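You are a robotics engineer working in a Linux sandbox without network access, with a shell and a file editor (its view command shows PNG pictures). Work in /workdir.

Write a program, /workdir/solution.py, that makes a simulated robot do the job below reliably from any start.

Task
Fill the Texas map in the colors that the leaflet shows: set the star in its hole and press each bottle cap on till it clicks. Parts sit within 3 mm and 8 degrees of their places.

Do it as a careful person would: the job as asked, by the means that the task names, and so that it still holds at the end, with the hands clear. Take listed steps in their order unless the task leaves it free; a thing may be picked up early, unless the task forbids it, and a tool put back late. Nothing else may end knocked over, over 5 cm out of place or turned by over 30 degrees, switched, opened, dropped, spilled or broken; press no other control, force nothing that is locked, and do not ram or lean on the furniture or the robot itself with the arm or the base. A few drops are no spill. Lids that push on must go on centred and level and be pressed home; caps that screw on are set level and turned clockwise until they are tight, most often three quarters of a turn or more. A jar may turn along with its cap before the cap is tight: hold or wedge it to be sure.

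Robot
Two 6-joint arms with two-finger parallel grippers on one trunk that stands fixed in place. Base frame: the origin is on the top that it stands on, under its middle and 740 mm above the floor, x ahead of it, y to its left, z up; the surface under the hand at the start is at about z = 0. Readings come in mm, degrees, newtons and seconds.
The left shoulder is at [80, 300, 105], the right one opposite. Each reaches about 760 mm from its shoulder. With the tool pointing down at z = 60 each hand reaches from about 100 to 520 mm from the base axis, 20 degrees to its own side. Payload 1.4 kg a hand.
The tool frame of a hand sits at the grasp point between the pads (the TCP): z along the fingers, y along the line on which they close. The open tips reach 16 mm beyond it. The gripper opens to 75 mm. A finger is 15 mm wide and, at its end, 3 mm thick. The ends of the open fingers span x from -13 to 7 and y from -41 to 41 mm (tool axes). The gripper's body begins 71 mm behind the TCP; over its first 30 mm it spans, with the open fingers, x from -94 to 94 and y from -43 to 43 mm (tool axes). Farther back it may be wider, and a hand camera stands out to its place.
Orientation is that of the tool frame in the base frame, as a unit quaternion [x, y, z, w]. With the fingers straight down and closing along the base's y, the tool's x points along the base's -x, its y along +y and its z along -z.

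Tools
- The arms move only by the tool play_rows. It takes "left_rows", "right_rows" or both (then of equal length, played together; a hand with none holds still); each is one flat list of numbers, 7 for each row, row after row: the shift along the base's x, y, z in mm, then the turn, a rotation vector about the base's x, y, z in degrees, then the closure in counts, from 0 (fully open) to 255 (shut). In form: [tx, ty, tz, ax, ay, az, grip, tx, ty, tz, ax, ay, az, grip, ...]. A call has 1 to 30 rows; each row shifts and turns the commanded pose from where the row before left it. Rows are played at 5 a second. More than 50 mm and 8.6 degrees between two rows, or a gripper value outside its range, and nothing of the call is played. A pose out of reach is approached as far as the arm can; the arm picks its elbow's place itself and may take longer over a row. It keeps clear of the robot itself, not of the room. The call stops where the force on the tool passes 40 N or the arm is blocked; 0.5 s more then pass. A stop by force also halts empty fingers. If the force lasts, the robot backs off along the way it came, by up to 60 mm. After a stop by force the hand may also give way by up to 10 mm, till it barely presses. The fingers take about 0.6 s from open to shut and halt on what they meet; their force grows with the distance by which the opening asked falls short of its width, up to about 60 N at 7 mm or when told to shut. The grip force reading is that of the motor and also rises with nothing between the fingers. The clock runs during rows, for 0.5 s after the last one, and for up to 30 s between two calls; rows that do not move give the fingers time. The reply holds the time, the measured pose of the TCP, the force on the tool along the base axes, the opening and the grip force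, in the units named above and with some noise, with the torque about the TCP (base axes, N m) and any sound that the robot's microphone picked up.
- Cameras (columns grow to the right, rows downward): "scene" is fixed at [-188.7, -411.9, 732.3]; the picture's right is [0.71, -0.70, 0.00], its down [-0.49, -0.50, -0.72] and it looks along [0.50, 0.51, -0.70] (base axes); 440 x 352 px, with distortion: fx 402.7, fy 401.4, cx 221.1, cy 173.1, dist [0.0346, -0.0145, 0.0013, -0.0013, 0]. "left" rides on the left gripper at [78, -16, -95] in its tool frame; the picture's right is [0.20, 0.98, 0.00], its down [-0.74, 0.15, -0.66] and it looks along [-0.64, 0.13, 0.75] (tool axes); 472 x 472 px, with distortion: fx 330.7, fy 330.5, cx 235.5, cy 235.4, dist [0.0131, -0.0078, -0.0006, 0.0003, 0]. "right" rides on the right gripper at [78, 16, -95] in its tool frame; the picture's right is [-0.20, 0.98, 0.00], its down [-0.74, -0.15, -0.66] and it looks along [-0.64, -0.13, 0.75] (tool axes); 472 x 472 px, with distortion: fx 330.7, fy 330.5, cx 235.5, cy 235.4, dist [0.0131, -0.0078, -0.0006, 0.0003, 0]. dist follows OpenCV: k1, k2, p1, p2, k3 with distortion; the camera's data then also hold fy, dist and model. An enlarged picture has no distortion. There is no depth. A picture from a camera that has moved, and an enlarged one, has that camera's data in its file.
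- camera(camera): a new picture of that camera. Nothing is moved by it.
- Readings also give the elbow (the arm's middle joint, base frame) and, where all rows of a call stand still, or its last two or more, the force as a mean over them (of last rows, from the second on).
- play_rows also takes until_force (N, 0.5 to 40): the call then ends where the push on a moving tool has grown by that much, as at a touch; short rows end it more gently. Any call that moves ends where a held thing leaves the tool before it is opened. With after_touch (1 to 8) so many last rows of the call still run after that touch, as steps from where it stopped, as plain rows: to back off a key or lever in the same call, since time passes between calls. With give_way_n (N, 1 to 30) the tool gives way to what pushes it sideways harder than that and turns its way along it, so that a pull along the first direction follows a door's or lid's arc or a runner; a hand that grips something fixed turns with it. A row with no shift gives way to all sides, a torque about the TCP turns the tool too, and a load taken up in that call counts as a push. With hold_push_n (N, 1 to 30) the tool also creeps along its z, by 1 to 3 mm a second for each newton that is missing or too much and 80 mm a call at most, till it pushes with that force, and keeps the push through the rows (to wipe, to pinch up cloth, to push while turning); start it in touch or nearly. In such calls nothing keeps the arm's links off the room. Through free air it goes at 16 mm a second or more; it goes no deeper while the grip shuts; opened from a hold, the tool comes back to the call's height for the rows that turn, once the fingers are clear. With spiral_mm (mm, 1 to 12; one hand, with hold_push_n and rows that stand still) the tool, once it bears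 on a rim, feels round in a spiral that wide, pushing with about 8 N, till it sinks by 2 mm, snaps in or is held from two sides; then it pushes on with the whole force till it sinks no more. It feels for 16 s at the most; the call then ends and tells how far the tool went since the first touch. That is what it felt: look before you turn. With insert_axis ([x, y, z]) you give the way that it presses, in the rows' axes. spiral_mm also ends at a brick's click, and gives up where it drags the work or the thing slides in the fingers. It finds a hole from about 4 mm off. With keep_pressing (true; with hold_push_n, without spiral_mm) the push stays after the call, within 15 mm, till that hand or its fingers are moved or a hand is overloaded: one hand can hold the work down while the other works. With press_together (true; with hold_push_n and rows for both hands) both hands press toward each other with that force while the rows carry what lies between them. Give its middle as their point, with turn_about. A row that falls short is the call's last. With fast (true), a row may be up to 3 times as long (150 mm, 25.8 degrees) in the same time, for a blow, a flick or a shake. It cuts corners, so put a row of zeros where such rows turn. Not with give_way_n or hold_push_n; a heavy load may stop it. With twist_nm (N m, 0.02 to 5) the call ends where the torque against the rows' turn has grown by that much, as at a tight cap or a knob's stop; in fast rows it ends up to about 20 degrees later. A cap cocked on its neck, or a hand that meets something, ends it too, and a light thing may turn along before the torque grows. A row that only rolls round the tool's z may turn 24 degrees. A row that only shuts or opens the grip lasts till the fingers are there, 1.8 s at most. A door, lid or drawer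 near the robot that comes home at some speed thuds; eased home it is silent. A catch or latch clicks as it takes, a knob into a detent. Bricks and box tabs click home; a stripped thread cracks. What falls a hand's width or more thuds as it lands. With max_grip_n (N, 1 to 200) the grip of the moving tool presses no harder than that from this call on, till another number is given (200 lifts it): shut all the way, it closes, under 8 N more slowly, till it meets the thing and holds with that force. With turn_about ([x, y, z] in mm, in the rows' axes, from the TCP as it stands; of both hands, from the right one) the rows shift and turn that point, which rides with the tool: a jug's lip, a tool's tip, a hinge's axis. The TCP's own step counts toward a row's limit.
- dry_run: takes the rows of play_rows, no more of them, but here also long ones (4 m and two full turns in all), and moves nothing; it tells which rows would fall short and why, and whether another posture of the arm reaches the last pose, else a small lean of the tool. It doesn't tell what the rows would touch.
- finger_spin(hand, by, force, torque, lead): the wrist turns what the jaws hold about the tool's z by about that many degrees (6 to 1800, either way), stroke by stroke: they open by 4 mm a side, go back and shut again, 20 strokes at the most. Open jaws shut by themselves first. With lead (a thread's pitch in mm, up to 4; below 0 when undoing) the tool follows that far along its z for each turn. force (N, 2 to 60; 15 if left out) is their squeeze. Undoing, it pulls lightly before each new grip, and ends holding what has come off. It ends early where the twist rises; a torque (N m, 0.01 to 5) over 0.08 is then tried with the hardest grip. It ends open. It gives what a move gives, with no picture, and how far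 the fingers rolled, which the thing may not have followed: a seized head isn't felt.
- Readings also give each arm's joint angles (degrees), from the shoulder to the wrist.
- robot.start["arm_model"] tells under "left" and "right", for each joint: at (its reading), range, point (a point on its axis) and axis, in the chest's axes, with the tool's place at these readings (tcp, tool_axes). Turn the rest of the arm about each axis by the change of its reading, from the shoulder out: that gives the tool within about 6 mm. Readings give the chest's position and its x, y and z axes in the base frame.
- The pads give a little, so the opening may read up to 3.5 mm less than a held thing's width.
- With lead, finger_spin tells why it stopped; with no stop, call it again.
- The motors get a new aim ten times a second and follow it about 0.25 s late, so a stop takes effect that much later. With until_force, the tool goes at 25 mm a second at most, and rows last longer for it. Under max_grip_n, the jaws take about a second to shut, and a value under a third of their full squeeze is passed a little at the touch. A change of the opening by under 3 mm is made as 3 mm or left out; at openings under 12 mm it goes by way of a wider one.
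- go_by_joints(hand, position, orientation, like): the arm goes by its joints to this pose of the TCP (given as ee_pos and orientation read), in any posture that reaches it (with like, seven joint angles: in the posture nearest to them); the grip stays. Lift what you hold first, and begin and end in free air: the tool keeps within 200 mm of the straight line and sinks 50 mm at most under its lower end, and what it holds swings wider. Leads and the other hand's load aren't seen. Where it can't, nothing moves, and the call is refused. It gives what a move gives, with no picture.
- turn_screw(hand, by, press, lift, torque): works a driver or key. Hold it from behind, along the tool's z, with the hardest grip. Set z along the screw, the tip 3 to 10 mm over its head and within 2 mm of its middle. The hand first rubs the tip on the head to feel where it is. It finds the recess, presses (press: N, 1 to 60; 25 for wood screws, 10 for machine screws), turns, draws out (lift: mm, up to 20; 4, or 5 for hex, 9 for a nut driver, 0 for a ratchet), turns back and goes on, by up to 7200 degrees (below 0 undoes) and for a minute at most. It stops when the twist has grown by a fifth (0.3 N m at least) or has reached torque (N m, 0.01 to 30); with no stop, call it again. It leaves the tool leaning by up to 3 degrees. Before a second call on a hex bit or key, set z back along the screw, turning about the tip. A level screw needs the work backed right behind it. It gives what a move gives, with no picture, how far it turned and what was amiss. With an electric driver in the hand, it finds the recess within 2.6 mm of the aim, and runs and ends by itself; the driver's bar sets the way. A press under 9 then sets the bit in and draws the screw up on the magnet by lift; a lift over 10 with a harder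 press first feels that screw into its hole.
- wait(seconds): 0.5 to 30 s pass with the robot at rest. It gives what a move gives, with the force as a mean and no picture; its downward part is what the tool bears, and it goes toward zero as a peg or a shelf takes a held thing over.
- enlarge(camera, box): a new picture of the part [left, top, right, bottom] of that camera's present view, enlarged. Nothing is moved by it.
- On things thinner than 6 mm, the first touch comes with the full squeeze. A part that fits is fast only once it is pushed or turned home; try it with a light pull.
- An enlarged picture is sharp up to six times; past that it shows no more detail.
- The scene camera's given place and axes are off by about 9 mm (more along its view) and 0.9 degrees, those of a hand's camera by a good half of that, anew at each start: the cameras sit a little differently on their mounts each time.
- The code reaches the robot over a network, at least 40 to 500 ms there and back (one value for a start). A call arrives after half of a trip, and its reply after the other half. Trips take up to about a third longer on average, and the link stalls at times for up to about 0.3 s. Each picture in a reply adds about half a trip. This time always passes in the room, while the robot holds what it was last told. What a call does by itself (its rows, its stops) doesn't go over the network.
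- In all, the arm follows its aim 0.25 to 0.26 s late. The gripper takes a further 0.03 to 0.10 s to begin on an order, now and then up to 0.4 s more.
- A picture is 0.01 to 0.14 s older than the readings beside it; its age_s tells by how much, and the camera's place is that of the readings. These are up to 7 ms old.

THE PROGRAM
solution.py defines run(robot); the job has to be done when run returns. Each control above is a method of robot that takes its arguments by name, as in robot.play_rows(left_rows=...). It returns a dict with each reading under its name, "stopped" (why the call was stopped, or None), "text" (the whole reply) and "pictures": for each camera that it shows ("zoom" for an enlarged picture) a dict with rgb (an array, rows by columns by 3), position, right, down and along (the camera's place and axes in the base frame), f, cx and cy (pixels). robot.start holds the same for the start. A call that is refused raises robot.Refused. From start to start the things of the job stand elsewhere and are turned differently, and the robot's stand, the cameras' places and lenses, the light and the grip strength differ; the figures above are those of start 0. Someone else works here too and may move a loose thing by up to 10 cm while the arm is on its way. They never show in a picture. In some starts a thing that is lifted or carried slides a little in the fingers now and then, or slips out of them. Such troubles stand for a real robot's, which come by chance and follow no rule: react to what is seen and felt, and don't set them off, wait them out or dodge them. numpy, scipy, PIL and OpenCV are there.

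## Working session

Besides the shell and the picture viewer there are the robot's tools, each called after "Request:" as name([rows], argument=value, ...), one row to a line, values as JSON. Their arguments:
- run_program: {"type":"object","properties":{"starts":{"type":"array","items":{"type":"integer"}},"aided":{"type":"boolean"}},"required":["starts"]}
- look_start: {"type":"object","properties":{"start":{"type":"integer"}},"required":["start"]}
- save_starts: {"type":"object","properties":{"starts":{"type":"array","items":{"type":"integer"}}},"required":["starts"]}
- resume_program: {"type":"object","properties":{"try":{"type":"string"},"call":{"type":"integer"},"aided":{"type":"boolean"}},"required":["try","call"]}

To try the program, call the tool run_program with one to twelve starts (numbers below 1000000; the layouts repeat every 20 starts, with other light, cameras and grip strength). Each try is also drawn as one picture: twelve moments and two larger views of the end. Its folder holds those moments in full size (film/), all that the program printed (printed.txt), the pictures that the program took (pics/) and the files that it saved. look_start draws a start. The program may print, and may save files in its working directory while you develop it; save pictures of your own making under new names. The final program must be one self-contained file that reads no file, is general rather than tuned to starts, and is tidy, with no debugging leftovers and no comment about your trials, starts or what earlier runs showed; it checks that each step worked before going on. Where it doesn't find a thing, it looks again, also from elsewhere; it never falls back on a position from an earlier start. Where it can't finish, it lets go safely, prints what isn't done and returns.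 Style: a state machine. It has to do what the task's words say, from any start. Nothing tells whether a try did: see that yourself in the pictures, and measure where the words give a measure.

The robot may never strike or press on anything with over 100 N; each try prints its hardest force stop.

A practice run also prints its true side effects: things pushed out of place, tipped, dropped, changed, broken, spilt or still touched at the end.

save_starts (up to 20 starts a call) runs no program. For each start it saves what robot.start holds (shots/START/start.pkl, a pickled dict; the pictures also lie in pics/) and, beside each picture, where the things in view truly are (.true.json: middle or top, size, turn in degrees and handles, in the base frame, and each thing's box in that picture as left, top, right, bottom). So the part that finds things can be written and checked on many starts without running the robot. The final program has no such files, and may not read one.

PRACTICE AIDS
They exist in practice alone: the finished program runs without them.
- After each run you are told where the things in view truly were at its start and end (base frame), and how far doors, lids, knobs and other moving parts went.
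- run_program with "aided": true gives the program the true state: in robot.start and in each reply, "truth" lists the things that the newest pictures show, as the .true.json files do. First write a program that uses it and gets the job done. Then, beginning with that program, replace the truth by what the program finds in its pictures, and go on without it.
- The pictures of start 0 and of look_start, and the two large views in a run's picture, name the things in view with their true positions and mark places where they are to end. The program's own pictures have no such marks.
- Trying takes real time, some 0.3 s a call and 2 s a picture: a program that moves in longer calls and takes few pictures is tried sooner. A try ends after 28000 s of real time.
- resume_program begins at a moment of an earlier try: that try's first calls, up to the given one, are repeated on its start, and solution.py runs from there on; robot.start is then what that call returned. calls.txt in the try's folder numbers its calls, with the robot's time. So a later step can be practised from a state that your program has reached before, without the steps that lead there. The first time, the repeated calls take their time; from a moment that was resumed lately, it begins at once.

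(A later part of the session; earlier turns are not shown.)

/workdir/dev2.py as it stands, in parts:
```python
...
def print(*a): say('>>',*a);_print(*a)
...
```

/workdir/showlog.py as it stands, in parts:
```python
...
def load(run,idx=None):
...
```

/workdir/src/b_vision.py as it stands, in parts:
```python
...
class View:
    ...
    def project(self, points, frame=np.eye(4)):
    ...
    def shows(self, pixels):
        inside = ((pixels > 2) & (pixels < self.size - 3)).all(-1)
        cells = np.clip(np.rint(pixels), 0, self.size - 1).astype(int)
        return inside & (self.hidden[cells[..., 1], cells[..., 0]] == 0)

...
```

```bash
cd /workdir && sed -n 1,380p src/d_job.py
```

```text
# ---------------------------------------------------------------- grips
# A grip is the pinch's pose in the frame of the part that it takes.

REACH = 560.0                               # farthest seat that an arm serves
SPAN = 435.0                                # the hands stay within this to either side of the map
MEETING = (280.0, 0.0, 250.0)               # where a cap passes from one hand to the other
WAITING = (300.0, 215.0, 130.0)             # where the left hand is before and after that
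OPENING = {"star": 56.0, "cap": 41.0}
WIDTHS = {"star": (30.0, 43.0), "cap": (26.5, 32.5)}
SQUEEZE = 35.0
PUSH = 20.0
TRIES = 8                                   # setbacks allowed for each seat


def shape_of(kind):
    return "star" if kind == "star" else "cap"


def upside_down(part):
    return part.kind != "star" and tilt_of(part.pose) > 90


def grips_for(part):
    """A cap is taken by its skirt, the star between a point and the notch opposite."""
    skirt = pose([0, 0, 2], DOWN) if upside_down(part) else pose([0, 0, 0.3])
    for lean in (5, 0, 10, 15, 20, -6, 25, 30):
        turn = rot([0, -lean, 0]) @ DOWN
        if part.kind == "star":
            yield pose([0, 3.4, 13], turn)
            yield pose([0, 3.4, 13], rot([0, 0, 180]) @ turn)
        else:
            yield skirt @ pose(turn=turn) @ pose([-lean / 10, 0, 0])


def ways_to_hold(arm, part, grip, roll=0.0):
    """The pinch's poses for a grip under the part's symmetry, the nearest to a roll first."""
    turns = range(0, 360, 72 if part.kind == "star" else 12)
    pinches = [part.pose @ pose(turn=[0, 0, turn]) @ grip for turn in turns]
    return sorted((pinch for pinch in pinches if abs(arm.roll(pinch)) < 100
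                   and abs(pinch[2, 1]) < 0.35 and -pinch[2, 2] > 0.8),
                  key=lambda pinch: abs(arm.roll(pinch) - roll))


def cruise_with(grip):
    return CRUISE + 0.7 * max(grip[2, 3], 0)


class Clutter:
    """What stands in the way of the fingers: the map, and round things with their tops."""

    def __init__(self, frame, things):
        self.frame = frame
        self.things = np.array(things, float)   # rows of x, y, radius and top

    def clearance(self, points):
        """How far the points stay from all of it."""
        outline = OUTLINE.astype(np.float32)
        from_map = [max(-cv2.pointPolygonTest(outline, (x, y), True), z - MAP_TOP)
                    for x, y, z in apply(inv(self.frame), points)]
        beside = norm(points[:, None, :2] - self.things[:, :2]) - self.things[:, 2]
        return min(*from_map, np.maximum(beside, points[:, 2:] - self.things[:, 3]).min())

    def clearest(self, pinches, opening):
        """Those poses at which the open fingers stay clear, or else come nearest to it."""
        fingers = np.vstack([(FINGER_HULL + [0, opening / 2, 0]) * [1, side, 1] for side in (-1, 1)])
        gaps = [self.clearance(apply(pinch, fingers)) for pinch in pinches]
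        return [pinch for pinch, free in zip(pinches, gaps) if free >= min(3.0, max(gaps) - 1.0)]


def plan_grip(arm, part, seated, clutter, roll):
    """A grip with which the arm can take the part, and if possible seat it; else None."""
    best, most = None, (-1, 0)
    for grip in grips_for(part):
        ways = [pinch for pinch in ways_to_hold(arm, part, grip, roll) if arm.room(pinch) > 0.5]
        ways = clutter.clearest(ways, OPENING[shape_of(part.kind)])
        pinch, room = arm.roomiest(ways, cruise_with(grip))
        if room > 0.5:
            there = arm.roomiest(ways_to_hold(arm, seated, grip), cruise_with(grip))[1]
            rooms = np.clip(min(room, there), 0, AMPLE), min(room, AMPLE)
            if rooms > most:
                best, most = inv(part.pose) @ pinch, rooms
            if rooms[0] == AMPLE:
                break
    return best


def plan_meeting(giver, taker, held):
    """The giver's pinch, and the taker's grip across the one held, for a cap to change hands."""
    def room(plan):
        pinch, grip = plan
        return min(giver.room(pinch), taker.room(pinch @ inv(held) @ grip), 2 * AMPLE)

    toward = -90 * giver.sign - giver.heading(MEETING)
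    pinches = [giver.aim(MEETING, lean, toward) @ pose(turn=[0, 0, roll])
               for lean in (90, 80) for roll in (0, 45, -45, 90, -90)]
    across = np.degrees(np.arctan2(held[1, 1], held[0, 1]))
    grips = [pose([0, 0, 0.3], rot([0, 0, across + turn]) @ rot([0, -5, 0]) @ DOWN)
             for turn in (0, 180)]
    return max(itertools.product(pinches, grips), key=room)


# ---------------------------------------------------------------- the job

class Job:
    """The state machine. Each state is a method that returns the next one."""

    def __init__(self, robot):
        self.robot = robot
        self.arms = [Arm(robot, side) for side in ("left", "right")]
        self.survey = Survey(self.arms)
        self.arm = self.arms[0]     # the arm at work; the other one is parked
        self.far_edge = np.inf      # the leaflet stands behind this x
        self.loose = []             # the parts seen lying about
        self.boards = []            # the places where caps were seen on their boards
        self.places = []            # the places still to look at
        self.filled = set()         # the seats in which a part was seen to sit
        self.clicked = set()        # the seats on which a cap was heard to click
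        self.setbacks = Counter()   # how often each seat was missed
        self.troubles = []          # where the part was at each setback
        self.seat = self.part = self.grip = None
        self.holding = False

    def run(self):
        state = self.find_map
        while state:
            try:
                state = state()
            except (Setback, self.robot.Refused) as setback:
                print("setback in", state.__name__ + ":", setback)
                self.setbacks[self.seat] += 1
                self.troubles += [middle_of(self.part)] if self.part else []
                state = self.recover if self.setbacks[self.seat] < TRIES + 3 else self.finish

    # ---- what the states share

    @property
    def idle_arm(self):
        return next(arm for arm in self.arms if arm is not self.arm)

    def use(self, arm):
        self.arm = arm
        self.idle_arm.park()

    def nearer_arm(self, place):
        return min(self.arms, key=lambda arm: arm.reach(place) - 60 * (arm is self.arm))

    def open_seats(self):
        return [seat for seat in SEATS if seat not in self.filled and self.setbacks[seat] < TRIES]

    def unpressed(self):
        return [seat for seat in SEATS[1:] if seat in self.filled - self.clicked]

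    def seated(self, seat, frame=None):
        """The part as it would sit in its seat."""
        return Part(seat.kind, (self.survey.map if frame is None else frame) @ pose(seat.place))

    def twins(self, kind):
        """The parts of a kind that sit on the map already."""
        return [self.seated(seat) for seat in self.filled if seat.kind == kind]

    def in_hand(self):
        return Part(self.part.kind, self.arm.pinch @ inv(self.grip))

    def clutter(self):
        things = [(*place, radius, top) for place in self.boards
                  for radius, top in ((PEG_RADIUS, BOARD_PEG_TOP), (40.0, BOARD_TOP))]
        things += [(*self.seated(seat).pose[:2, 3], PEG_RADIUS, seat.rim) for seat in SEATS]
        for part in self.loose + [self.seated(seat) for seat in self.filled]:
            hull = apply(part.pose, hull_of(part.kind))
            things.append((*hull[:, :2].mean(0), norm(hull_of(part.kind)[0]), hull[:, 2].max()))
        return Clutter(self.survey.map, things)

    def seat_under(self, part):
        """The seat in which a part that was seen from afar sits, or None."""
        for seat in SEATS:
            off = middle_of(part) - middle_of(self.seated(seat))
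            if seat.kind == part.kind and (norm(off) < 7 and tilt_of(part.pose) < 8
                                           or norm(off[:2]) < 14 and seat in self.clicked):
                return seat
        return None

    def scene(self):
        """The fixed camera's view, and the map's pose in it or None."""
        view = View(self.robot.camera(camera="scene")["pictures"]["scene"])
        guesses = Plan(view, PEG_RIM, (320, 0), 330).find_map(self.filled, range(0, 360, 3))
        fits = [fit_map(view, self.filled, guess, [10, 10, 8, 1, 1, 4], (5, 3, 2, 1))
                for guess in guesses]
        return view, max(fits, key=lambda fit: fit.count).pose if fits else None

    def sight_map(self):
        """The map's pose as the hand's camera sees it now, or None."""
        view = self.arm.look().without([self.in_hand()] if self.holding else [], 2.0)
        fit = find_map(view, self.filled, self.survey.map)
        if fit is None:
            return None
        from_hand = inv(self.arm.pinch) @ fit.pose
        if fit.count > 100:
            self.survey.learn(self.arm, fit.pose)
        return self.arm.pinch @ from_hand

    def need_map(self):
        frame = self.sight_map()
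        if frame is None:
            raise Setback("the map is not where it was")
        return frame

    def seek_map(self):
        """Looks for the map from high up: where it was, where the scene shows it, and about."""
        def places():
            yield self.survey.map[:2, 3]
            seen = self.scene()[1]
            if seen is not None:
                yield seen[:2, 3]
            yield from middle + 90 * ring(6)[:, :2]

        middle = self.survey.map[:2, 3]
        for x, y in places():
            if self.arm.face([min(x, self.far_edge - 60), y, MAP_TOP], 225):
                if self.sight_map() is not None:
                    return
        raise Setback("the map is not in sight")

    def sight_part(self, part, shift, turn, sunk=0.0):
        """A close look at a part whose pose is about known: the part as seen, or None."""
        middle = middle_of(part)
        view = self.arm.look(middle, (34 if part.kind == "star" else 22) + 2 * shift).without(
            twin for twin in self.twins(part.kind) if norm(middle_of(twin) - middle) > 20)
        fit = best_fit(view, part.kind, [part.pose], shift, turn, sunk)
        if not fit or fit.share < (0.75 if part.kind == "star" else 0.93):
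            spots = Plan(view, middle[2], middle, 60).spots(part.kind)
            spot = next((spot for spot in spots if norm(spot - middle[:2]) < 25), middle[:2])
            guesses = [part.pose] + lies(part.kind, np.r_[spot, middle[2]])
            other = best_fit(view, part.kind, guesses, 6, 10, sunk)
            if other and (not fit or other.share > fit.share + 0.05):
                fit = other
        fit = fit or best_fit(view, part.kind, [part.pose], shift, turn, sunk, by_teeth=False)
        return fit and Part(part.kind, fit.pose)

    def sight_loose(self):
        """A close look at the part that is to be taken, which must still lie where it did."""
        part = self.sight_part(self.part, 6, 3)
        if (not part or norm(middle_of(part) - middle_of(self.part)) > 45
                or any(norm((middle_of(part) - middle_of(self.seated(seat)))[:2]) < 12
                       for seat in self.filled)):
            self.lose_track(self.part.pose, "the %s is not where it was" % shape_of(self.part.kind))
        if part.kind == "star":
            return part
        axis = part.pose[:3, 2]
        turn = np.cross([0, 0, np.sign(axis[2])], axis) if abs(axis[2]) < 0.994 else np.zeros(3)
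        flip = np.eye(3) if axis[2] > 0 else DOWN
        return Part(part.kind, pose(part.pose[:3, 3], rot(np.degrees(turn)) @ flip))

    def grips_part(self, arm=None):
        low, high = WIDTHS[shape_of(self.part.kind)]
        return low < (arm or self.arm).width < high

    def misfit(self):
        """The step that would take the held part home to its seat, from two fresh pictures."""
        frame = self.need_map()
        sunk = MAP_TOP - (inv(frame) @ self.in_hand().pose)[2, 3]
        seen = self.grips_part() and self.sight_part(self.in_hand(), 2, 4, (sunk + 1.5) * (sunk > 1))
        if not seen:
            raise Setback("no %s is seen in the fingers" % shape_of(self.part.kind))
        goal, held = self.seated(self.seat, frame).pose, seen.pose
        self.grip = inv(held) @ self.arm.pinch
        step = np.r_[goal[:3, 3] - held[:3, 3], np.degrees(np.cross(held[:3, 2], goal[:3, 2]))]
        step[5] = wrap(yaw_of(goal) - yaw_of(held), 72) if self.seat.kind == "star" else 0.0
        return step

    def face_seat(self, seat):
        place = middle_of(self.seated(seat))
        self.use(self.nearer_arm(place))
        self.arm.open_to(75)
        self.arm.face(place, 175)

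    def sight_seated(self, seat):
        """A close look at the part in a seat, which must sit level and centred in it."""
        frame = self.sight_map()
        if frame is None:
            self.seek_map()
            self.face_seat(seat)
            frame = self.need_map()
        seated = self.seated(seat, frame)
        part = self.sight_part(seated, 2, 4, MAP_TOP + 1.5 - HOLE_FLOOR)
        if not part:
            self.filled.discard(seat)
            self.lose_track(seated.pose, "no %s is seen in its seat" % shape_of(seat.kind))
        askew = norm(middle_of(part) - middle_of(seated)) > 3 or tilt_of(part.pose) > 6
        if askew and seat not in self.clicked:
            self.filled.discard(seat)
            self.loose.append(part)
            raise Setback("the %s sits askew" % shape_of(seat.kind))
        return part

    def lose_track(self, frame, why):
        """Gives up what is known of the loose parts; the search will begin at the frame."""
        self.loose, self.places = [], [frame[:2, 3]]
        raise Setback(why)

    def is_false(self, part, eye):
        """Whether a cap is but a picture on the leaflet, or a bare peg that seems farther off."""
        middle = middle_of(part)
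        on_sight = middle + (eye - middle) * (PEG_TOP - middle[2]) / (eye[2] - middle[2])
        off_pegs = norm(apply(self.survey.map, at_height(PEGS, PEG_TOP)) - on_sight).min()
        return part.kind != "star" and (middle[0] > self.far_edge + 40
                                        or middle[2] < MAP_TOP - 6 and off_pegs < 12)

    def look_for_parts(self, place):
        """Looks at a place and brings the list of loose parts up to date."""
        place = np.r_[min(place[0], self.far_edge), place[1], 20.0]
        self.use(self.nearer_arm(place))
        self.arm.open_to(75)
        if not self.arm.face(place, 195):
            return
        view = self.arm.look()
        seen = [part for kind in KINDS
                for part in find_parts(view.without(self.twins(kind)), kind, place, 150)
                if not self.is_false(part, view.camera[:3, 3])]
        self.filled |= set(map(self.seat_under, seen)) - {None}
        seen = [part for part in seen if not self.seat_under(part)]
        self.loose = seen + [
            part for part in self.loose if norm((middle_of(part) - place)[:2]) > 25
            and all(norm(middle_of(part) - middle_of(other)) > 25 for other in seen)]
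        self.boards += [part.pose[:2, 3] for part in seen if abs(part.pose[2, 3] - CAP_STORED) < 7]
        self.places = [other for other in self.places if norm(other - place[:2]) > 35]

    def places_to_search(self):
        """Where the fixed camera shows something like a part, then all over the table."""
        for arm in self.arms:
            arm.park()
        view, seen = self.scene()
        offset = gap(self.survey.map, seen)[:2] if seen is not None else np.zeros(2)
        plan = Plan(view, 20.0, (280, 0), 520)
        kinds = {seat.kind for seat in self.open_seats()}
        hints = [spot + offset * (norm(offset) < 45) for kind in kinds for spot in plan.spots(kind)]
        right, left = -self.arms[1].verge, self.arms[0].verge
        hints = [spot for spot in hints if 100 < spot[0] < self.far_edge + 30 and right < spot[1] < left
                 and all(norm(spot - self.seated(seat).pose[:2, 3]) > 20 for seat in self.filled)]
        grid = itertools.product(np.arange(self.far_edge - 20, 120, -85),
                                 np.linspace(right + 20, left - 20, 7))
        return sorted(hints, key=lambda spot: spot[1]) + sorted(map(np.array, grid),
                                                                 key=lambda spot: spot[1])

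    def free_spot(self):
        """A bare place on the table that both arms reach."""
        def clearance(spot):
            return min(clutter.clearance(np.r_[spot, -99.0][None]) - 45, norm(spot) - 135,
                       *(norm(spot - board) - 115 for board in self.boards),
                       *(450 - arm.reach(spot) for arm in self.arms))

        clutter = self.clutter()
        spots = itertools.product(range(110, int(self.far_edge) - 30, 10), range(-200, 201, 10))
        return max(map(np.array, spots), key=clearance)

    @staticmethod
    def meet(arm, cap, grip):
        """Brings open fingers round a cap that the other hand holds out; gives the cap as seen."""
        arm.swing(cap.pose @ grip @ pose([0, 0, -45]))
        for back in (18, 3, 0, 0, 0, 0, 0):
            guesses = [cap.pose @ pose(shift) for shift in ((0, 0, 0), *(12 * ring(6)))]
            fit = best_fit(arm.look(middle_of(cap), 40), cap.kind, guesses, 6, 4, by_teeth=False)
            if not fit:
                break
            cap = Part(cap.kind, fit.pose)
            if norm(gap(cap.pose @ grip, arm.pinch)[:3]) < 1.8:
                return cap
            arm.go(cap.pose @ grip @ pose([0, 0, -back]), stride=10.0)
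        raise Setback("the other hand does not find the cap")

    def press(self):
        """Pushes straight down till a cap snaps or the push is firm, and eases off again."""
        depth = 0.0
        while not self.arm.snapped and self.arm.load < PUSH and depth < 26:
            step = 5.0 if self.arm.load < 5 else 2.5
            depth += step
            if self.arm.sink(step):
                depth = 0.0
                break
        self.arm.sink(-depth)
```

```bash
cd /workdir && sed -n 381,704p src/d_job.py; cat dev_drop.py; cat ed.py
```

```text
        if self.arm.snapped:
            self.clicked.add(self.seat)

    def let_go(self):
        self.part = self.in_hand()
        self.arm.open_to(self.arm.width + 12)
        self.holding = False
        self.arm.rise()

    # ---- the states

    def find_map(self):
        seen = self.scene()[1]
        self.survey.put_map(pose([300, 0, 0]) if seen is None else seen)
        return self.calibrate

    def calibrate(self):
        """Learns where each hand's camera and fingers truly are, from two views of the map."""
        for arm in self.arms:
            self.use(arm)
            if not arm.find_fingers(self.robot.start["pictures"][arm.side]):
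                arm.park()
                if not arm.find_fingers(self.robot.camera(camera=arm.side)["pictures"][arm.side]):
                    raise Setback("the fingers are not in sight")
            self.seek_map()
            middle = self.survey.map[:3, 3]
            arm.verge = max(arm.verge, arm.sign * middle[1] + SPAN)
            place = middle + 70 * unit(np.r_[arm.base - middle[:2], 0]) + [0, 0, 70]
            arm.travel(arm.roomiest(arm.aim(place, lean, 30 * arm.sign) for lean in (0, 8, 16))[0])
            if self.sight_map() is None:
                raise Setback("the map is not in sight")
        self.far_edge = apply(self.survey.map, at_height(OUTLINE, 0))[:, 0].max()
        self.places = self.places_to_search()
        return self.take_stock

    def take_stock(self):
        """Looks about till there is a part for each open seat."""
        searched = False
        while True:
            wanted = Counter(seat.kind for seat in self.open_seats())
            if not wanted - Counter(part.kind for part in self.loose):
                self.places = []
                return self.choose
            if not self.places:
                if searched:
                    break
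                self.places, searched = self.places_to_search(), True
            place = self.places.pop(0)
            if all(norm(place - part.pose[:2, 3]) > 22 for part in self.loose):
                self.look_for_parts(place)
        for kind, count in (wanted - Counter(part.kind for part in self.loose)).items():
            print("not found:", count, kind)
            for seat in [seat for seat in self.open_seats() if seat.kind == kind][-count:]:
                self.setbacks[seat] = TRIES
        return self.choose

    def choose(self):
        """Pairs the parts of the leaflet's present step with their seats, for the least reach."""
        def strain(pair):
            places = pair[0].pose[:3, 3], self.seated(pair[1]).pose[:3, 3]
            return min((max(map(arm.reach, places)), index) for index, arm in enumerate(self.arms))

        def rank(pair):
            reach, index = strain(pair)
            lies_on_map = pair[0].pose[2, 3] > MAP_TOP - 2
            return not lies_on_map, self.arms[index] is not self.arm, -reach

        def trouble(part):
            return sum(norm(place - middle_of(part)) < 20 for place in self.troubles)

        unpressed = [seat for seat in self.unpressed() if self.setbacks[seat] < TRIES]
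        if unpressed:
            self.seat = unpressed[0]
            return self.revisit
        seats = self.open_seats()
        if not seats:
            return self.inspect
        seats = [seat for seat in seats if seat.kind == seats[0].kind]
        parts = sorted((part for part in self.loose if part.kind == seats[0].kind), key=trouble)
        if len(parts) < len(seats):
            return self.take_stock
        pairs = min((list(zip(parts, order)) for order in itertools.permutations(seats)),
                    key=lambda pairs: sum(strain(pair)[0] ** 8 for pair in pairs))
        self.part, self.seat = min(pairs, key=rank)
        reach, index = strain((self.part, self.seat))
        nearest = min(self.arms, key=lambda arm: arm.reach(self.part.pose[:3, 3]))
        self.use(self.arms[index] if reach < REACH else nearest)
        return self.approach

    def approach(self):
        """Finds a grip that suits both the part and its seat, and looks at the part from over it."""
        arm = self.arm
        self.loose = [part for part in self.loose if part is not self.part]
        arm.open_to(OPENING[shape_of(self.part.kind)])
        roll = (0, 0, 55, -55, 25, -25, 0, 55)[self.setbacks[self.seat] % 8]
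        for _ in range(3):
            self.grip = plan_grip(arm, self.part, self.seated(self.seat), self.clutter(), roll)
            if self.grip is None:
                arm.face(middle_of(self.part), 175)
            else:
                arm.travel(self.part.pose @ self.grip, max(CRUISE, self.part.pose[2, 3] + 35))
            planned, self.part = self.part, self.sight_loose()
            change = gap(self.part.pose, planned.pose)
            if self.grip is not None and norm(change[:3]) < 15 and norm(change[3:]) < 8:
                return self.close_in
        self.loose.append(self.part)
        raise Setback("there is no grip for the %s" % shape_of(self.part.kind))

    def close_in(self):
        """Brings the open fingers round the part, guided by the camera."""
        arm = self.arm
        target = self.part.pose @ self.grip
        floor = 1.0 + 2.5 * abs(target[2, 0])
        target = raised(target, floor)
        arm.go(nudged(target, [0, 0, 16]), nudged(target, [0, 0, 3]), stride=10.0)
        for _ in range(5):
            self.part = self.sight_loose()
            target = raised(self.part.pose @ self.grip, floor)
            miss = inv(arm.pinch) @ target
            if norm(miss[:3, 3]) > 10 or norm(rotvec(miss)) > 12:
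                self.loose.append(self.part)
                raise Setback("the %s does not lie as it seemed to" % shape_of(self.part.kind))
            if (np.abs(miss[:3, 3]) < [1.5, 1.5, 0.8]).all():
                break
            if not arm.settle(target):
                arm.ease_off()
                floor = arm.pinch[2, 3]
                if floor > target[2, 3] + 4:
                    raise Setback("something is in the way of the fingers")
        return self.grasp

    def grasp(self):
        arm = self.arm
        arm.shut(SQUEEZE)
        self.holding, self.grip = True, inv(self.part.pose) @ arm.pinch
        if not self.grips_part():
            raise Setback("the fingers missed the %s" % shape_of(self.part.kind))
        return self.carry

    def carry(self):
        arm = self.arm
        if self.grip[2, 2] > 0 and self.part.kind != "star":
            return self.hand_over
        pinch, room = arm.roomiest(ways_to_hold(arm, self.seated(self.seat), self.grip),
                                   cruise_with(self.grip))
        if room < 0.5:
            return self.set_down
        arm.travel(pinch, cruise_with(self.grip))
        return self.align

    def hand_over(self):
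        """Turns a cap over by passing it to the other hand, fingers to fingers."""
        giver, taker = self.arm, self.idle_arm
        upright = {arm: arm.aim(np.multiply(WAITING, [1, arm.sign, 1]), 10) for arm in self.arms}
        pinch, grip = plan_meeting(giver, taker, self.grip)
        taker.open_to(OPENING["cap"] + 6)
        for arm in giver, taker:
            arm.travel(upright[arm])
        try:
            giver.swing(pinch)
            cap = self.meet(taker, self.in_hand(), grip)
            taker.shut(SQUEEZE)
            if not self.grips_part(taker):
                raise Setback("the other hand missed the cap")
            self.arm, self.grip = taker, inv(cap.pose) @ taker.pinch
        finally:
            self.idle_arm.open_to(OPENING["cap"])
            self.idle_arm.go(self.idle_arm.pinch @ pose([0, 0, -45]), stride=12.0)
            for arm in self.idle_arm, self.arm:
                arm.swing(upright[arm])
            self.idle_arm.park()
        return self.carry

    def align(self):
        """Holds the part level and centred, just over its seat."""
        arm, seat = self.arm, self.seat
        for look in range(7):
            step = self.misfit() + [0, 0, seat.rim + 2.5 - seat.place[2], 0, 0, 0]
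            if norm(step[:2]) > 25 or norm(step[3:5]) > 35:
                raise Setback("the %s is not over its seat" % shape_of(seat.kind))
            slack = 1 + 0.25 * look
            if (norm(step[:2]) < 0.7 * slack and abs(step[2]) < 1.3 * slack
                    and norm(step[3:5]) < 2 and abs(step[5]) < 0.7 * slack):
                return self.enter
            pinch = nudged(self.in_hand().pose, step) @ self.grip
            if arm.room(pinch) < 0:
                return self.set_down
            if not arm.settle(pinch):
                raise Setback("something is in the way of the %s" % shape_of(seat.kind))
        raise Setback("the %s does not come to rest over its seat" % shape_of(seat.kind))

    def enter(self):
        """Lowers the part past its seat's rim; where it catches there, lifts it and aims anew."""
        arm, seat = self.arm, self.seat
        depth, past = (7.0, 1.8) if seat.kind == "star" else (6.0, 1.1)
        arm.snapped = False
        self.clicked.discard(seat)
        arm.sink(depth)
        for _ in range(12):
            step = self.misfit()
            if arm.snapped or seat.place[2] - step[2] < seat.rim - past:
                return self.set_star if seat.kind == "star" else self.press_cap
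            if norm(step[:2]) > 5:
                break
            extra = 1.5 * (arm.load < 4)
            arm.play([[0, 0, depth, 0, 0, 0], 0.6 * step * [1, 1, 0, 0, 0, 1]])
            arm.sink(depth + extra)
        raise Setback("the %s does not enter its seat" % shape_of(seat.kind))

    def set_star(self):
        for _ in range(4):
            height = -self.misfit()[2]
            if height < 1.5:
                self.let_go()
                return self.check
            if self.arm.load < PUSH:
                self.arm.sink(height)
        raise Setback("the star sticks in its hole")

    def press_cap(self):
        self.press()
        self.let_go()
        return self.check

    def revisit(self):
        """Brings a seat into view whose cap has not been heard to click."""
        self.face_seat(self.seat)
        return self.check

    def check(self):
        """Sees whether the part that was let go sits in its seat."""
        seat = self.seat
        self.filled.add(seat)
        self.part = self.sight_seated(seat)
        if seat in self.unpressed():
            return self.push_home
        print("set:", seat.kind, "%d of %d" % (len(self.filled), len(SEATS)))
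        return self.choose

    def push_home(self):
        """Presses a cap that lies loose on its peg with the ends of the shut fingers."""
        arm = self.arm
        arm.shut(SQUEEZE)
        top = apply(self.part.pose, [0, 0, CAP_HEIGHT + 4])
        pinch = arm.roomiest(arm.aim(top, lean, roll) for lean in range(0, 31, 5)
                             for roll in (0, 30, -30))[0]
        lowest = -np.sign(pinch[2, 0]) * min(40 * abs(pinch[2, 0]), 4)
        arm.travel(pinch)
        arm.settle(pinch @ pose([-lowest, 0, 0]))
        arm.snapped = False
        self.press()
        arm.rise()
        arm.open_to(OPENING["cap"])
        if not arm.snapped:
            raise Setback("the cap did not click")
        return self.check

    def set_down(self):
        """Puts the held part on the table, for another grip or the other arm."""
        arm, spot = self.arm, self.free_spot()
        self.setbacks[self.seat] += 1
        lying = Part(self.part.kind, pose(np.r_[spot, 4.0]))
        pinch, room = arm.roomiest(ways_to_hold(arm, lying, self.grip), cruise_with(self.grip))
        if room < 0:
            pinch = arm.aim(np.r_[spot, 22.0], 5)
        arm.travel(pinch, cruise_with(self.grip))
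        drop = arm.pinch[2, 3] - pinch[2, 3] + (4 if room >= 0 else 18)
        arm.play([[0, 0, -drop / 15, 0, 0, 0]] * 15, until_force=8)
        self.let_go()
        self.look_for_parts(spot)
        return self.choose

    def recover(self):
        """Gets the hand clear after a setback, and takes the job up from there."""
        arm = self.arm
        if self.holding:
            arm.shut(SQUEEZE)
        if self.holding and self.grips_part():
            arm.rise(cruise_with(self.grip))
            if self.setbacks[self.seat] > 2:
                return self.set_down
            self.seek_map()
            return self.carry
        if self.holding:
            self.places = [arm.pinch[:2, 3]]
            self.let_go()
        arm.rise()
        if self.far_edge == np.inf:
            return self.find_map if self.setbacks[None] < 3 else self.finish
        return self.take_stock

    def inspect(self):
        """With the hands clear, sees that each part still sits; doubts get a close look."""
        for arm in self.arms:
            arm.park()
        view, frame = self.scene()
        frame = self.survey.map if frame is None else frame
        plan = Plan(view, frame[2, 3] + PEG_TOP + 2, frame[:2, 3], 200)
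        spots = {kind: plan.spots(kind) for kind in KINDS}
        for seat in [seat for seat in SEATS if seat in self.filled]:
            if all(norm(spot - self.seated(seat, frame).pose[:2, 3]) > 8 for spot in spots[seat.kind]):
                self.seat = seat
                self.face_seat(seat)
                self.sight_seated(seat)
        return self.finish

    def finish(self):
        for arm in self.arms:
            try:
                arm.rise()
                arm.open_to(75)
                arm.park()
            except (Setback, self.robot.Refused) as setback:
                print("the", arm.side, "arm is not parked:", setback)
        missing = [seat.kind for seat in SEATS if seat not in self.filled]
        unsure = [seat.kind for seat in self.unpressed()]
        if missing or unsure:
            print("not done: not set:", missing, "and not heard to click:", unsure)
        else:
            print("done: the star and all caps are set")


def run(robot):
    Job(robot).run()
# ======== practice only: lets parts fall during the carry to exercise the recovery
DROPS=5
def prepare(job):
    rng=np.random.default_rng(int(abs(job.robot.start['pictures']['scene']['position'][0])*1000))
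    when=set(rng.choice(7,DROPS,replace=False)+1);n=[0];armed=[False];seen=set()
    carry=Job.carry
    def c(self):
        if self.seat not in seen:
            seen.add(self.seat);armed[0]=(len(seen)-1) in when
        try: return carry(self)
        finally: armed[0]=False
    c.__name__='carry';Job.carry=c
    play=Arm.play
    def p(self,steps,**o):
        if armed[0] and len(steps)>2 and np.abs(np.array(steps)[:,:2]).sum()>25:
            armed[0]=False;k=int(rng.integers(1,len(steps)))
            op=float(np.clip((76-self.width-9)/.3,0,255))
            rows=[float(v) for i,s in enumerate((list(steps)+[np.zeros(6)]*2)[:k+2]) for v in (*s,255. if i<k-1 else op)]
            self._read(self.robot.play_rows(**{self.side+'_rows':rows}))
            say('  DROP row',k,'of',len(steps),self.pinch[:3,3])
            play(self,[np.zeros(6)]*2)
            return 'emulated: the held thing left the tool'
        return play(self,steps,**o)
    Arm.play=p
    ch=Job.choose
    def choose(self):
        if len(self.filled)>=8 and not self.unpressed() or sum(v>=TRIES for v in self.setbacks.values())>0: print('practice ends at',len(self.filled));return None
        return ch(self)
    Job.choose=choose
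import re
A,B,C,D=('src/a_base.py','src/b_vision.py','src/c_arm.py','src/d_job.py')
def sub(path,old,new):
    s=open(path).read()
    assert s.count(old)==1,(path,old,s.count(old))
    open(path,'w').write(s.replace(old,new))
def between(path,start,end,new):
    s=open(path).read();i=s.index(start);j=s.index(end,i+1)
    open(path,'w').write(s[:i]+new+s[j:])
```

```bash
cd /workdir && cat dev2.py && cat showlog.py && ls runs | tail -20 && grep -n "DROP\|setback\|not found" runs/026_start32/trace.txt | head -30
```

```text
# ======== development hooks
import pickle, time, traceback, zlib
np.set_printoptions(precision=1,suppress=True,linewidth=220)
T0=time.time();LOG=[];OUT=[];CALLS=[0];TRUTH={}
_print=print
def say(*a): OUT.append(' '.join(str(x) for x in a))
def print(*a): say('>>',*a);_print(*a)
def _wrap_robot(robot):
    for name in ('play_rows','camera','enlarge'):
        def mk(name,f):
            def g(**k):
                r=f(**k);CALLS[0]+=1;NPIC[0]+=name!='play_rows' and k['camera']!='scene'
                if name=='play_rows':
                    CALLS[1:]=[r['clock']]
                    if r['clock']>LIMIT or time.time()-T0>7000: raise Abort()
                    ex=[l for l in r['text'].split('\n') if not l.startswith(('left_','right_','chest','clock','stops so')) and 'joints allow' not in l]
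                    if ex: say('     #%d'%CALLS[0],*ex)
                for t in r.get('truth',[]):
                    if 'truthlog' in globals(): truthlog(t)
                return r
            return g
        setattr(robot,name,mk(name,getattr(robot,name)))
NPIC=[0]
def _flush():
    if LOG and 'view' in LOG[-1]: LOG[-1]['hidden']=zlib.compress(np.packbits(LOG[-1].pop('view').hidden>0).tobytes())
_look=Arm.look
def look(self,around=None,radius=None):
    v=_look(self,around,radius);v.n=len(LOG);_flush()
    LOG.append(dict(tag='zoom' if around is not None else 'wide',side=self.side,k=NPIC[0]-1,pic=v.pic,camera=v.camera,view=v,pinch=self.pinch,angles=self.angles,reading=self.reading,width=self.width,call=CALLS[0],fits=[]));return v
Arm.look=look
_vi=View.__init__
def vi(self,picture,camera=None):
    _vi(self,picture,camera);self.pic={k:v for k,v in picture.items() if k!='rgb'}
View.__init__=vi
_bf=best_fit
def best_fit(view,kind,guesses,shift,turn,sunk=0.,by_teeth=True):
    f=_bf(view,kind,guesses,shift,turn,sunk,by_teeth);l=LOG[view.n]
    if 'view' in l: l['view']=view
    kind0=kind
    if f: l['fits'].append((kind,f.pose,sunk))
    H=f and inv(l['pinch'])@f.pose
    say('   [%d] %s %s'%(view.n,l['tag'],kind)+('' if by_teeth else '*'),len(guesses),*(('%.2f'%f.share,f.count,f.pose[:3,3],'tilt %.1f'%tilt_of(f.pose),'hand',H[:3,3],'%.1f'%np.degrees(np.arcsin(H[0,2])),'w',l['width']) if f else ('NONE',middle_of(Part(kind,guesses[0])))))
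    return f
_fm=find_map
def find_map(view,filled,guess):
    f=_fm(view,filled,guess);l=LOG[view.n];l['view']=view;l['filled']=[SEATS.index(s) for s in filled];l['guess']=guess
    if f is None:
        g=fit_map(view,filled,guess,[2,2,2,.5,.5,.5],(4,3,2,1,.7));say('   [%d] map NONE %.2f'%(view.n,g.share),g.count);l['fits'].append(('map',g.pose,0));return f
    P=f.pose;l['fits'].append(('map',P,0));x=''
    if JOB.holding: x=apply(inv(P),JOB.in_hand().pose[:3,3])-np.r_[JOB.seat.place[:2],0]
    say('   [%d] map %.2f'%(view.n,f.share),f.count,gap(P,guess),'foot',x,'load',JOB.arm.load);return f
LIMIT=1800
class Abort(Exception): pass
def _states():
    for name in 'find_map calibrate take_stock choose approach close_in grasp carry hand_over align enter set_star press_cap revisit check push_home set_down recover inspect finish'.split():
        def mk(f):
            def g(self):
                a=self.arm;P=a.pinch
                say('%s #%d t=%.0f cpu=%.0f'%(f.__name__,CALLS[0],CALLS[-1],time.process_time()),a.side[0],self.seat and SEATS.index(self.seat),P[:3,3],'lean %.0f roll %.0f'%(np.degrees(np.arcsin(P[2,0]*-1)),a.roll(P)),'load',a.load,'w',a.width)
                open('trace.txt','w').write('\n'.join(OUT)+'\n')
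                return f(self)
            g.__name__=f.__name__;return g
        setattr(Job,name,mk(getattr(Job,name)))
_states()
def run(robot):
    global JOB
    _wrap_robot(robot);JOB=Job(robot)
    if 'prepare' in globals(): prepare(JOB)
    try: JOB.run()
    except Exception:
        say(traceback.format_exc());_print(traceback.format_exc()[-600:])
    finally:
        open('trace.txt','w').write('\n'.join(OUT)+'\n')
        _flush()
        pickle.dump(LOG,open('log.pkl','wb'))
_SEEN={}
def truthlog(t):
    n=t['name'];c=np.array(t['centre'],float)
    if 'cap' in n or 'star' in n:
        L=_SEEN.setdefault(n,[])
        held=JOB.holding and norm(c-JOB.arm.pinch[:3,3])<30
        if not held and all(norm(c-o)>2.5 for o in L):
            L.append(c)
            if CALLS[0]>12: say('       truth',n,c,'tilt',t.get('tilt'))
    else:
        o=_SEEN.get(n);v=np.r_[c,t['yaw']]
        if o is None or np.abs(o-v).max()>1.1:
            _SEEN[n]=v
            if o is not None: say('       TRUTH MOVED',n,o,v)
_learn=Survey.learn
def learn(self,arm,seen):
    o=self.state[24:].copy();_learn(self,arm,seen)
    if np.abs(o-self.state[24:]).max()>3: say('       map jump',o,self.state[24:])
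Survey.learn=learn
_go=Arm.go
def go(self,*p,**k):
    _go(self,*p,**k);g=gap(p[-1],self.pinch)
    if norm(g[:3])>8 or norm(g[3:])>2.5: say('       RESIDUAL #%d'%CALLS[0],g,self.angles)
Arm.go=go
_mis=Job.misfit
def misfit(self):
    s=_mis(self);say('       misfit',s);return s
Job.misfit=misfit
from lib import *
import sys,zlib
def load(run,idx=None):
    L=pickle.load(open(glob.glob(f'runs/{run}/log.pkl')[0],'rb'))
    F=sorted((f for f in glob.glob(f'runs/{run}/pics/*.png') if 'scene' not in f and '/000_' not in f),key=lambda f:int(f.split('/')[-1].split('_')[0]))
    for i,l in enumerate(L):
        if idx is not None and i not in idx: continue
        l['pic']['rgb']=cv2.imread(F[l['k']])[...,::-1]
        v=View(l['pic'],l['camera'])
        if l['hidden'] is not None: v.hidden=np.unpackbits(np.frombuffer(zlib.decompress(l['hidden']),'u1'))[:v.hidden.size].reshape(v.hidden.shape)
        l['v']=v
    return L
def img(l,i,raw=False):
    im=np.ascontiguousarray(np.asarray(l['pic']['rgb']).astype('u1'))
    for kind,P,sunk in ([] if raw else l.get('fits',[])):
        o=(lambda e:map_outline(e,{SEATS[k] for k in l['filled']})) if kind=='map' else (lambda e:star_outline(e,sunk)) if kind=='star' else (lambda e:cap_outline(e,kind,count=42))
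        draw(l['v'],o,P,im=im)
    cv2.putText(im,f"{i} {l['tag']}",(4,16),0,.55,(255,255,0),1);return im
if __name__=='__main__':
    idx=eval('np.r_['+sys.argv[2]+']');L=load(sys.argv[1],idx)
    sheet([img(L[i],i) for i in idx if i<len(L)],cols=int(sys.argv[3]) if len(sys.argv)>3 else 4,size=int(sys.argv[4]) if len(sys.argv)>4 else 400)
023_start16
023_start18
023_start3
023_start5
023_start7
024_start20
024_start23
024_start26
024_start29
024_start32
024_start35
025_start20
025_start26
025_start32
025_start35
026_start26
026_start32
026_start35
026_start41
026_start44
79:  DROP row 12 of 14 [378.3  61.3  57.4]
80:>> setback in carry: emulated: the held thing left the tool
93:  DROP row 1 of 6 [435.8  25.1  57.1]
94:>> setback in carry: emulated: the held thing left the tool
110:  DROP row 5 of 6 [425.   53.1  53.2]
111:>> setback in carry: emulated: the held thing left the tool
251:  DROP row 13 of 14 [337.7  75.5  56.3]
252:>> setback in carry: emulated: the held thing left the tool
335:  DROP row 9 of 12 [406.4   1.4  55.3]
336:>> setback in carry: emulated: the held thing left the tool
364:>> not found: 1 white
```

```bash
cd /workdir && sed -n 325,368p runs/026_start32/trace.txt | cut -c1-200; cat lib.py | head -40
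```

```text
choose #335 t=417 cpu=19 l 7 [401.1 -48.8  56. ] lean 16 roll 1 load -1.6 w 41.0
approach #335 t=417 cpu=19 l 6 [401.1 -48.8  56. ] lean 16 roll 1 load -1.6 w 41.0
   [121] zoom white 1 1.00 97 [264.4 231.9  18.4] tilt 0.9 hand [ 3.  -0.3 35.5] -9.0 w 41.0
close_in #338 t=423 cpu=19 l 6 [262.5 232.9  54. ] lean 8 roll -6 load 2.1 w 41.0
   [122] zoom white 1 0.95 96 [264.7 230.9  18.1] tilt 0.6 hand [ 0.7 -1.1  5.3] -10.6 w 41.0
   [123] zoom white 1 0.94 94 [264.5 231.   18.1] tilt 0.7 hand [ 0.4  0.3 -0. ] -10.8 w 41.0
grasp #344 t=429 cpu=19 l 6 [264.7 230.6  18.2] lean 10 roll -5 load -0.2 w 41.0
carry #345 t=431 cpu=19 l 6 [264.4 230.5  18. ] lean 10 roll -5 load 0.4 w 29.4
       truth white crown cap [271. 233.  58.] tilt 1
       truth white crown cap [387.  94.  29.] tilt 0
  DROP row 9 of 12 [406.4   1.4  55.3]
>> setback in carry: emulated: the held thing left the tool
recover #348 t=438 cpu=19 l 6 [405.7   1.1  54.6] lean 10 roll -4 load -1.3 w 0.0
take_stock #350 t=440 cpu=19 l 6 [405.9   1.2  55.1] lean 10 roll -4 load -1.0 w 12.2
   [126] wide white 10 0.99 75 [ 312.3 -311.6   15.7] tilt 1.4 hand [-13.4 111.   76.3] -1.0 w 73.6
   [127] wide white 10 0.96 89 [ 311.  -310.9   15.1] tilt 2.0 hand [22.3 76.3 78.3] -1.3 w 73.6
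   [128] wide white 10 0.96 95 [ 309.9 -310.3   14.6] tilt 1.9 hand [-34.4 112.2  80.4] -1.6 w 73.6
   [128] wide red 10 1.00 96 [ 258.2 -310.3   15.3] tilt 2.9 hand [10.2 86.2 79.6] -1.9 w 73.6
   [132] wide star 30 NONE [ 323.4 -134.    20. ]
   [132] wide white 10 0.95 100 [ 262.1 -205.    11.4] tilt 19.1 hand [30.7 55.6 82.4] 8.1 w 73.6
   [132] wide white 10 1.00 96 [ 312.8 -309.8   17.3] tilt 1.0 hand [  0.2 -56.7  76.2] -0.7 w 73.6
   [132] wide red 10 1.00 87 [ 261.2 -309.8   17.2] tilt 2.5 hand [ 51.  -47.2  76.4] -0.8 w 73.6
   [133] wide star 30 NONE [ 265.1 -311.3   20. ]
   [133] wide white 10 0.98 94 [ 260.9 -205.6   16.3] tilt 1.3 hand [-23.4  56.3  77. ] -1.2 w 73.6
   [133] wide white 10 1.00 100 [ 312.2 -309.1   17.5] tilt 1.3 hand [-106.1  -24.3   76.1] -0.9 w 73.6
   [133] wide red 10 1.00 99 [ 261.6 -309.9   16.1] tilt 1.4 hand [-58.7 -41.8  77.6] -1.4 w 73.6
   [134] wide white 10 NONE [616.7  -5.5  20. ]
   [137] wide white 10 1.00 96 [ 261.8 -202.9   18.2] tilt 1.0 hand [ 38.  -89.1  77. ] -0.5 w 73.6
   [138] wide star 30 NONE [233.2 -42.9  20. ]
   [140] wide star 30 NONE [302.8  81.   20. ]
   [144] wide white 10 NONE [620.5  94.   20. ]
   [145] wide white 10 NONE [516.6 268.2  20. ]
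   [146] wide red 10 1.00 71 [368.2 282.3  17.1] tilt 0.8 hand [ -6.8 135.9  82.4] -0.4 w 73.9
   [150] wide red 10 1.00 91 [368.4 283.7  17.2] tilt 4.9 hand [ -2.4 -23.7  79.8] -2.9 w 73.9
   [151] wide red 10 1.00 94 [264.2 336.   20.1] tilt 8.7 hand [31.8 35.7 79.2] -6.4 w 73.9
   [151] wide red 10 1.00 99 [369.6 284.1  15.6] tilt 1.7 hand [-73.7 -15.9  83.9] -1.8 w 73.9
   [152] wide red 10 1.00 99 [264.3 337.4  17.6] tilt 1.6 hand [-70.6   9.3  79.7] -1.4 w 73.9
   [156] wide white 10 NONE [240.2 357.   20. ]
   [156] wide red 10 0.98 52 [264.3 339.   15. ] tilt 2.0 hand [  19.6 -103.7   81.9] -0.7 w 73.9
>> not found: 1 white
>> practice ends at 7
import glob
for _f in sorted(glob.glob('/workdir/src/[a-y]_*.py')): exec(compile(open(_f).read(),_f,'exec'))
import pickle,json,time
np.set_printoptions(precision=2,suppress=True,linewidth=220)
def truth(s):
    th={}
    for c in ['scene','left','right']:
        for t in json.load(open(f'shots/{s}/pics/000_{c}.true.json'))['things']: th[(t['name'],tuple(t['centre']))]=t
    return list(th.values())
def draw(view,outline,P,col=(0,255,0),im=None,k=1):
    if im is None:
        im=np.clip((np.clip(view.image,0,255)/255)**.75*270,0,255).astype('u1'); im[view.hidden>0]=im[view.hidden>0]*.6+[0,0,60]
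        if k!=1: im=cv2.resize(im,None,fx=k,fy=k,interpolation=cv2.INTER_CUBIC)
    t=outline(apply(inv(P),view.camera[:3,3]))
    for u in view.project(t[:,:3],P): cv2.circle(im,tuple(np.rint(((u+.5)*k-.5)*4).astype(int)),4,col,-1,cv2.LINE_AA,2)
    return im
def sheet(ims,out='v/a.png',cols=4,size=472):
    ims=[cv2.resize(i,(size,size*i.shape[0]//i.shape[1]),interpolation=cv2.INTER_AREA) for i in ims]
    h=max(i.shape[0] for i in ims);ims=[np.pad(i,((0,h-i.shape[0]),(0,0),(0,0))) for i in ims]
    ims+=[ims[0]*0]*(-len(ims)%cols)
    cv2.imwrite(out,np.vstack([np.hstack(ims[i:i+cols]) for i in range(0,len(ims),cols)])[...,::-1])
```

```bash
cd /workdir && python3 showlog.py 026_start32 124,138,139,140,141,142,143,144 4 400; python3 - <<'E'
from showlog import *
L=load('026_start32',range(119,158))
P=[l for l in L if 'filled' in l][-1];print(P['filled'],P['fits'][0][1][:3,3])
for i in range(124,158):
    v=L[i]['v'];p=v.project(np.array([387,94,29.]));print(i,p,v.shows(p))
E
```

```text
[3, 2, 7, 5, 4, 1, 0] [353.11  16.98   1.13]
124 [421.23  22.99] True
125 [ 684.23 -213.5 ] False
126 [584.56 393.62] False
127 [ 684.23 -213.5 ] False
128 [ 684.23 -213.5 ] False
129 [ 684.23 -213.5 ] False
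130 [ 684.23 -213.5 ] False
131 [569.   331.12] False
132 [727.21 248.67] False
133 [724.8   77.29] False
134 [721.25  63.83] False
135 [527.64 213.6 ] False
136 [420.78 323.65] False
137 [301.81 370.35] True
138 [160.25 398.7 ] False
139 [484.98  49.47] False
140 [336.13 192.43] False
141 [233.02 258.61] True
142 [145.6  296.34] False
143 [-194.22  193.51] False
144 [ 19.75 -48.9 ] False
145 [118.63 163.62] True
146 [180.61 268.2 ] True
147 [254.57 333.55] True
148 [232.15 334.56] True
149 [-211.44 -212.61] False
150 [-39.42 251.35] False
151 [-122.16  199.26] False
152 [-252.63   83.64] False
153 [-211.44 -212.61] False
154 [-211.44 -212.61] False
155 [-211.44 -212.61] False
156 [-211.44 -212.61] False
157 [-211.44 -212.61] False
```

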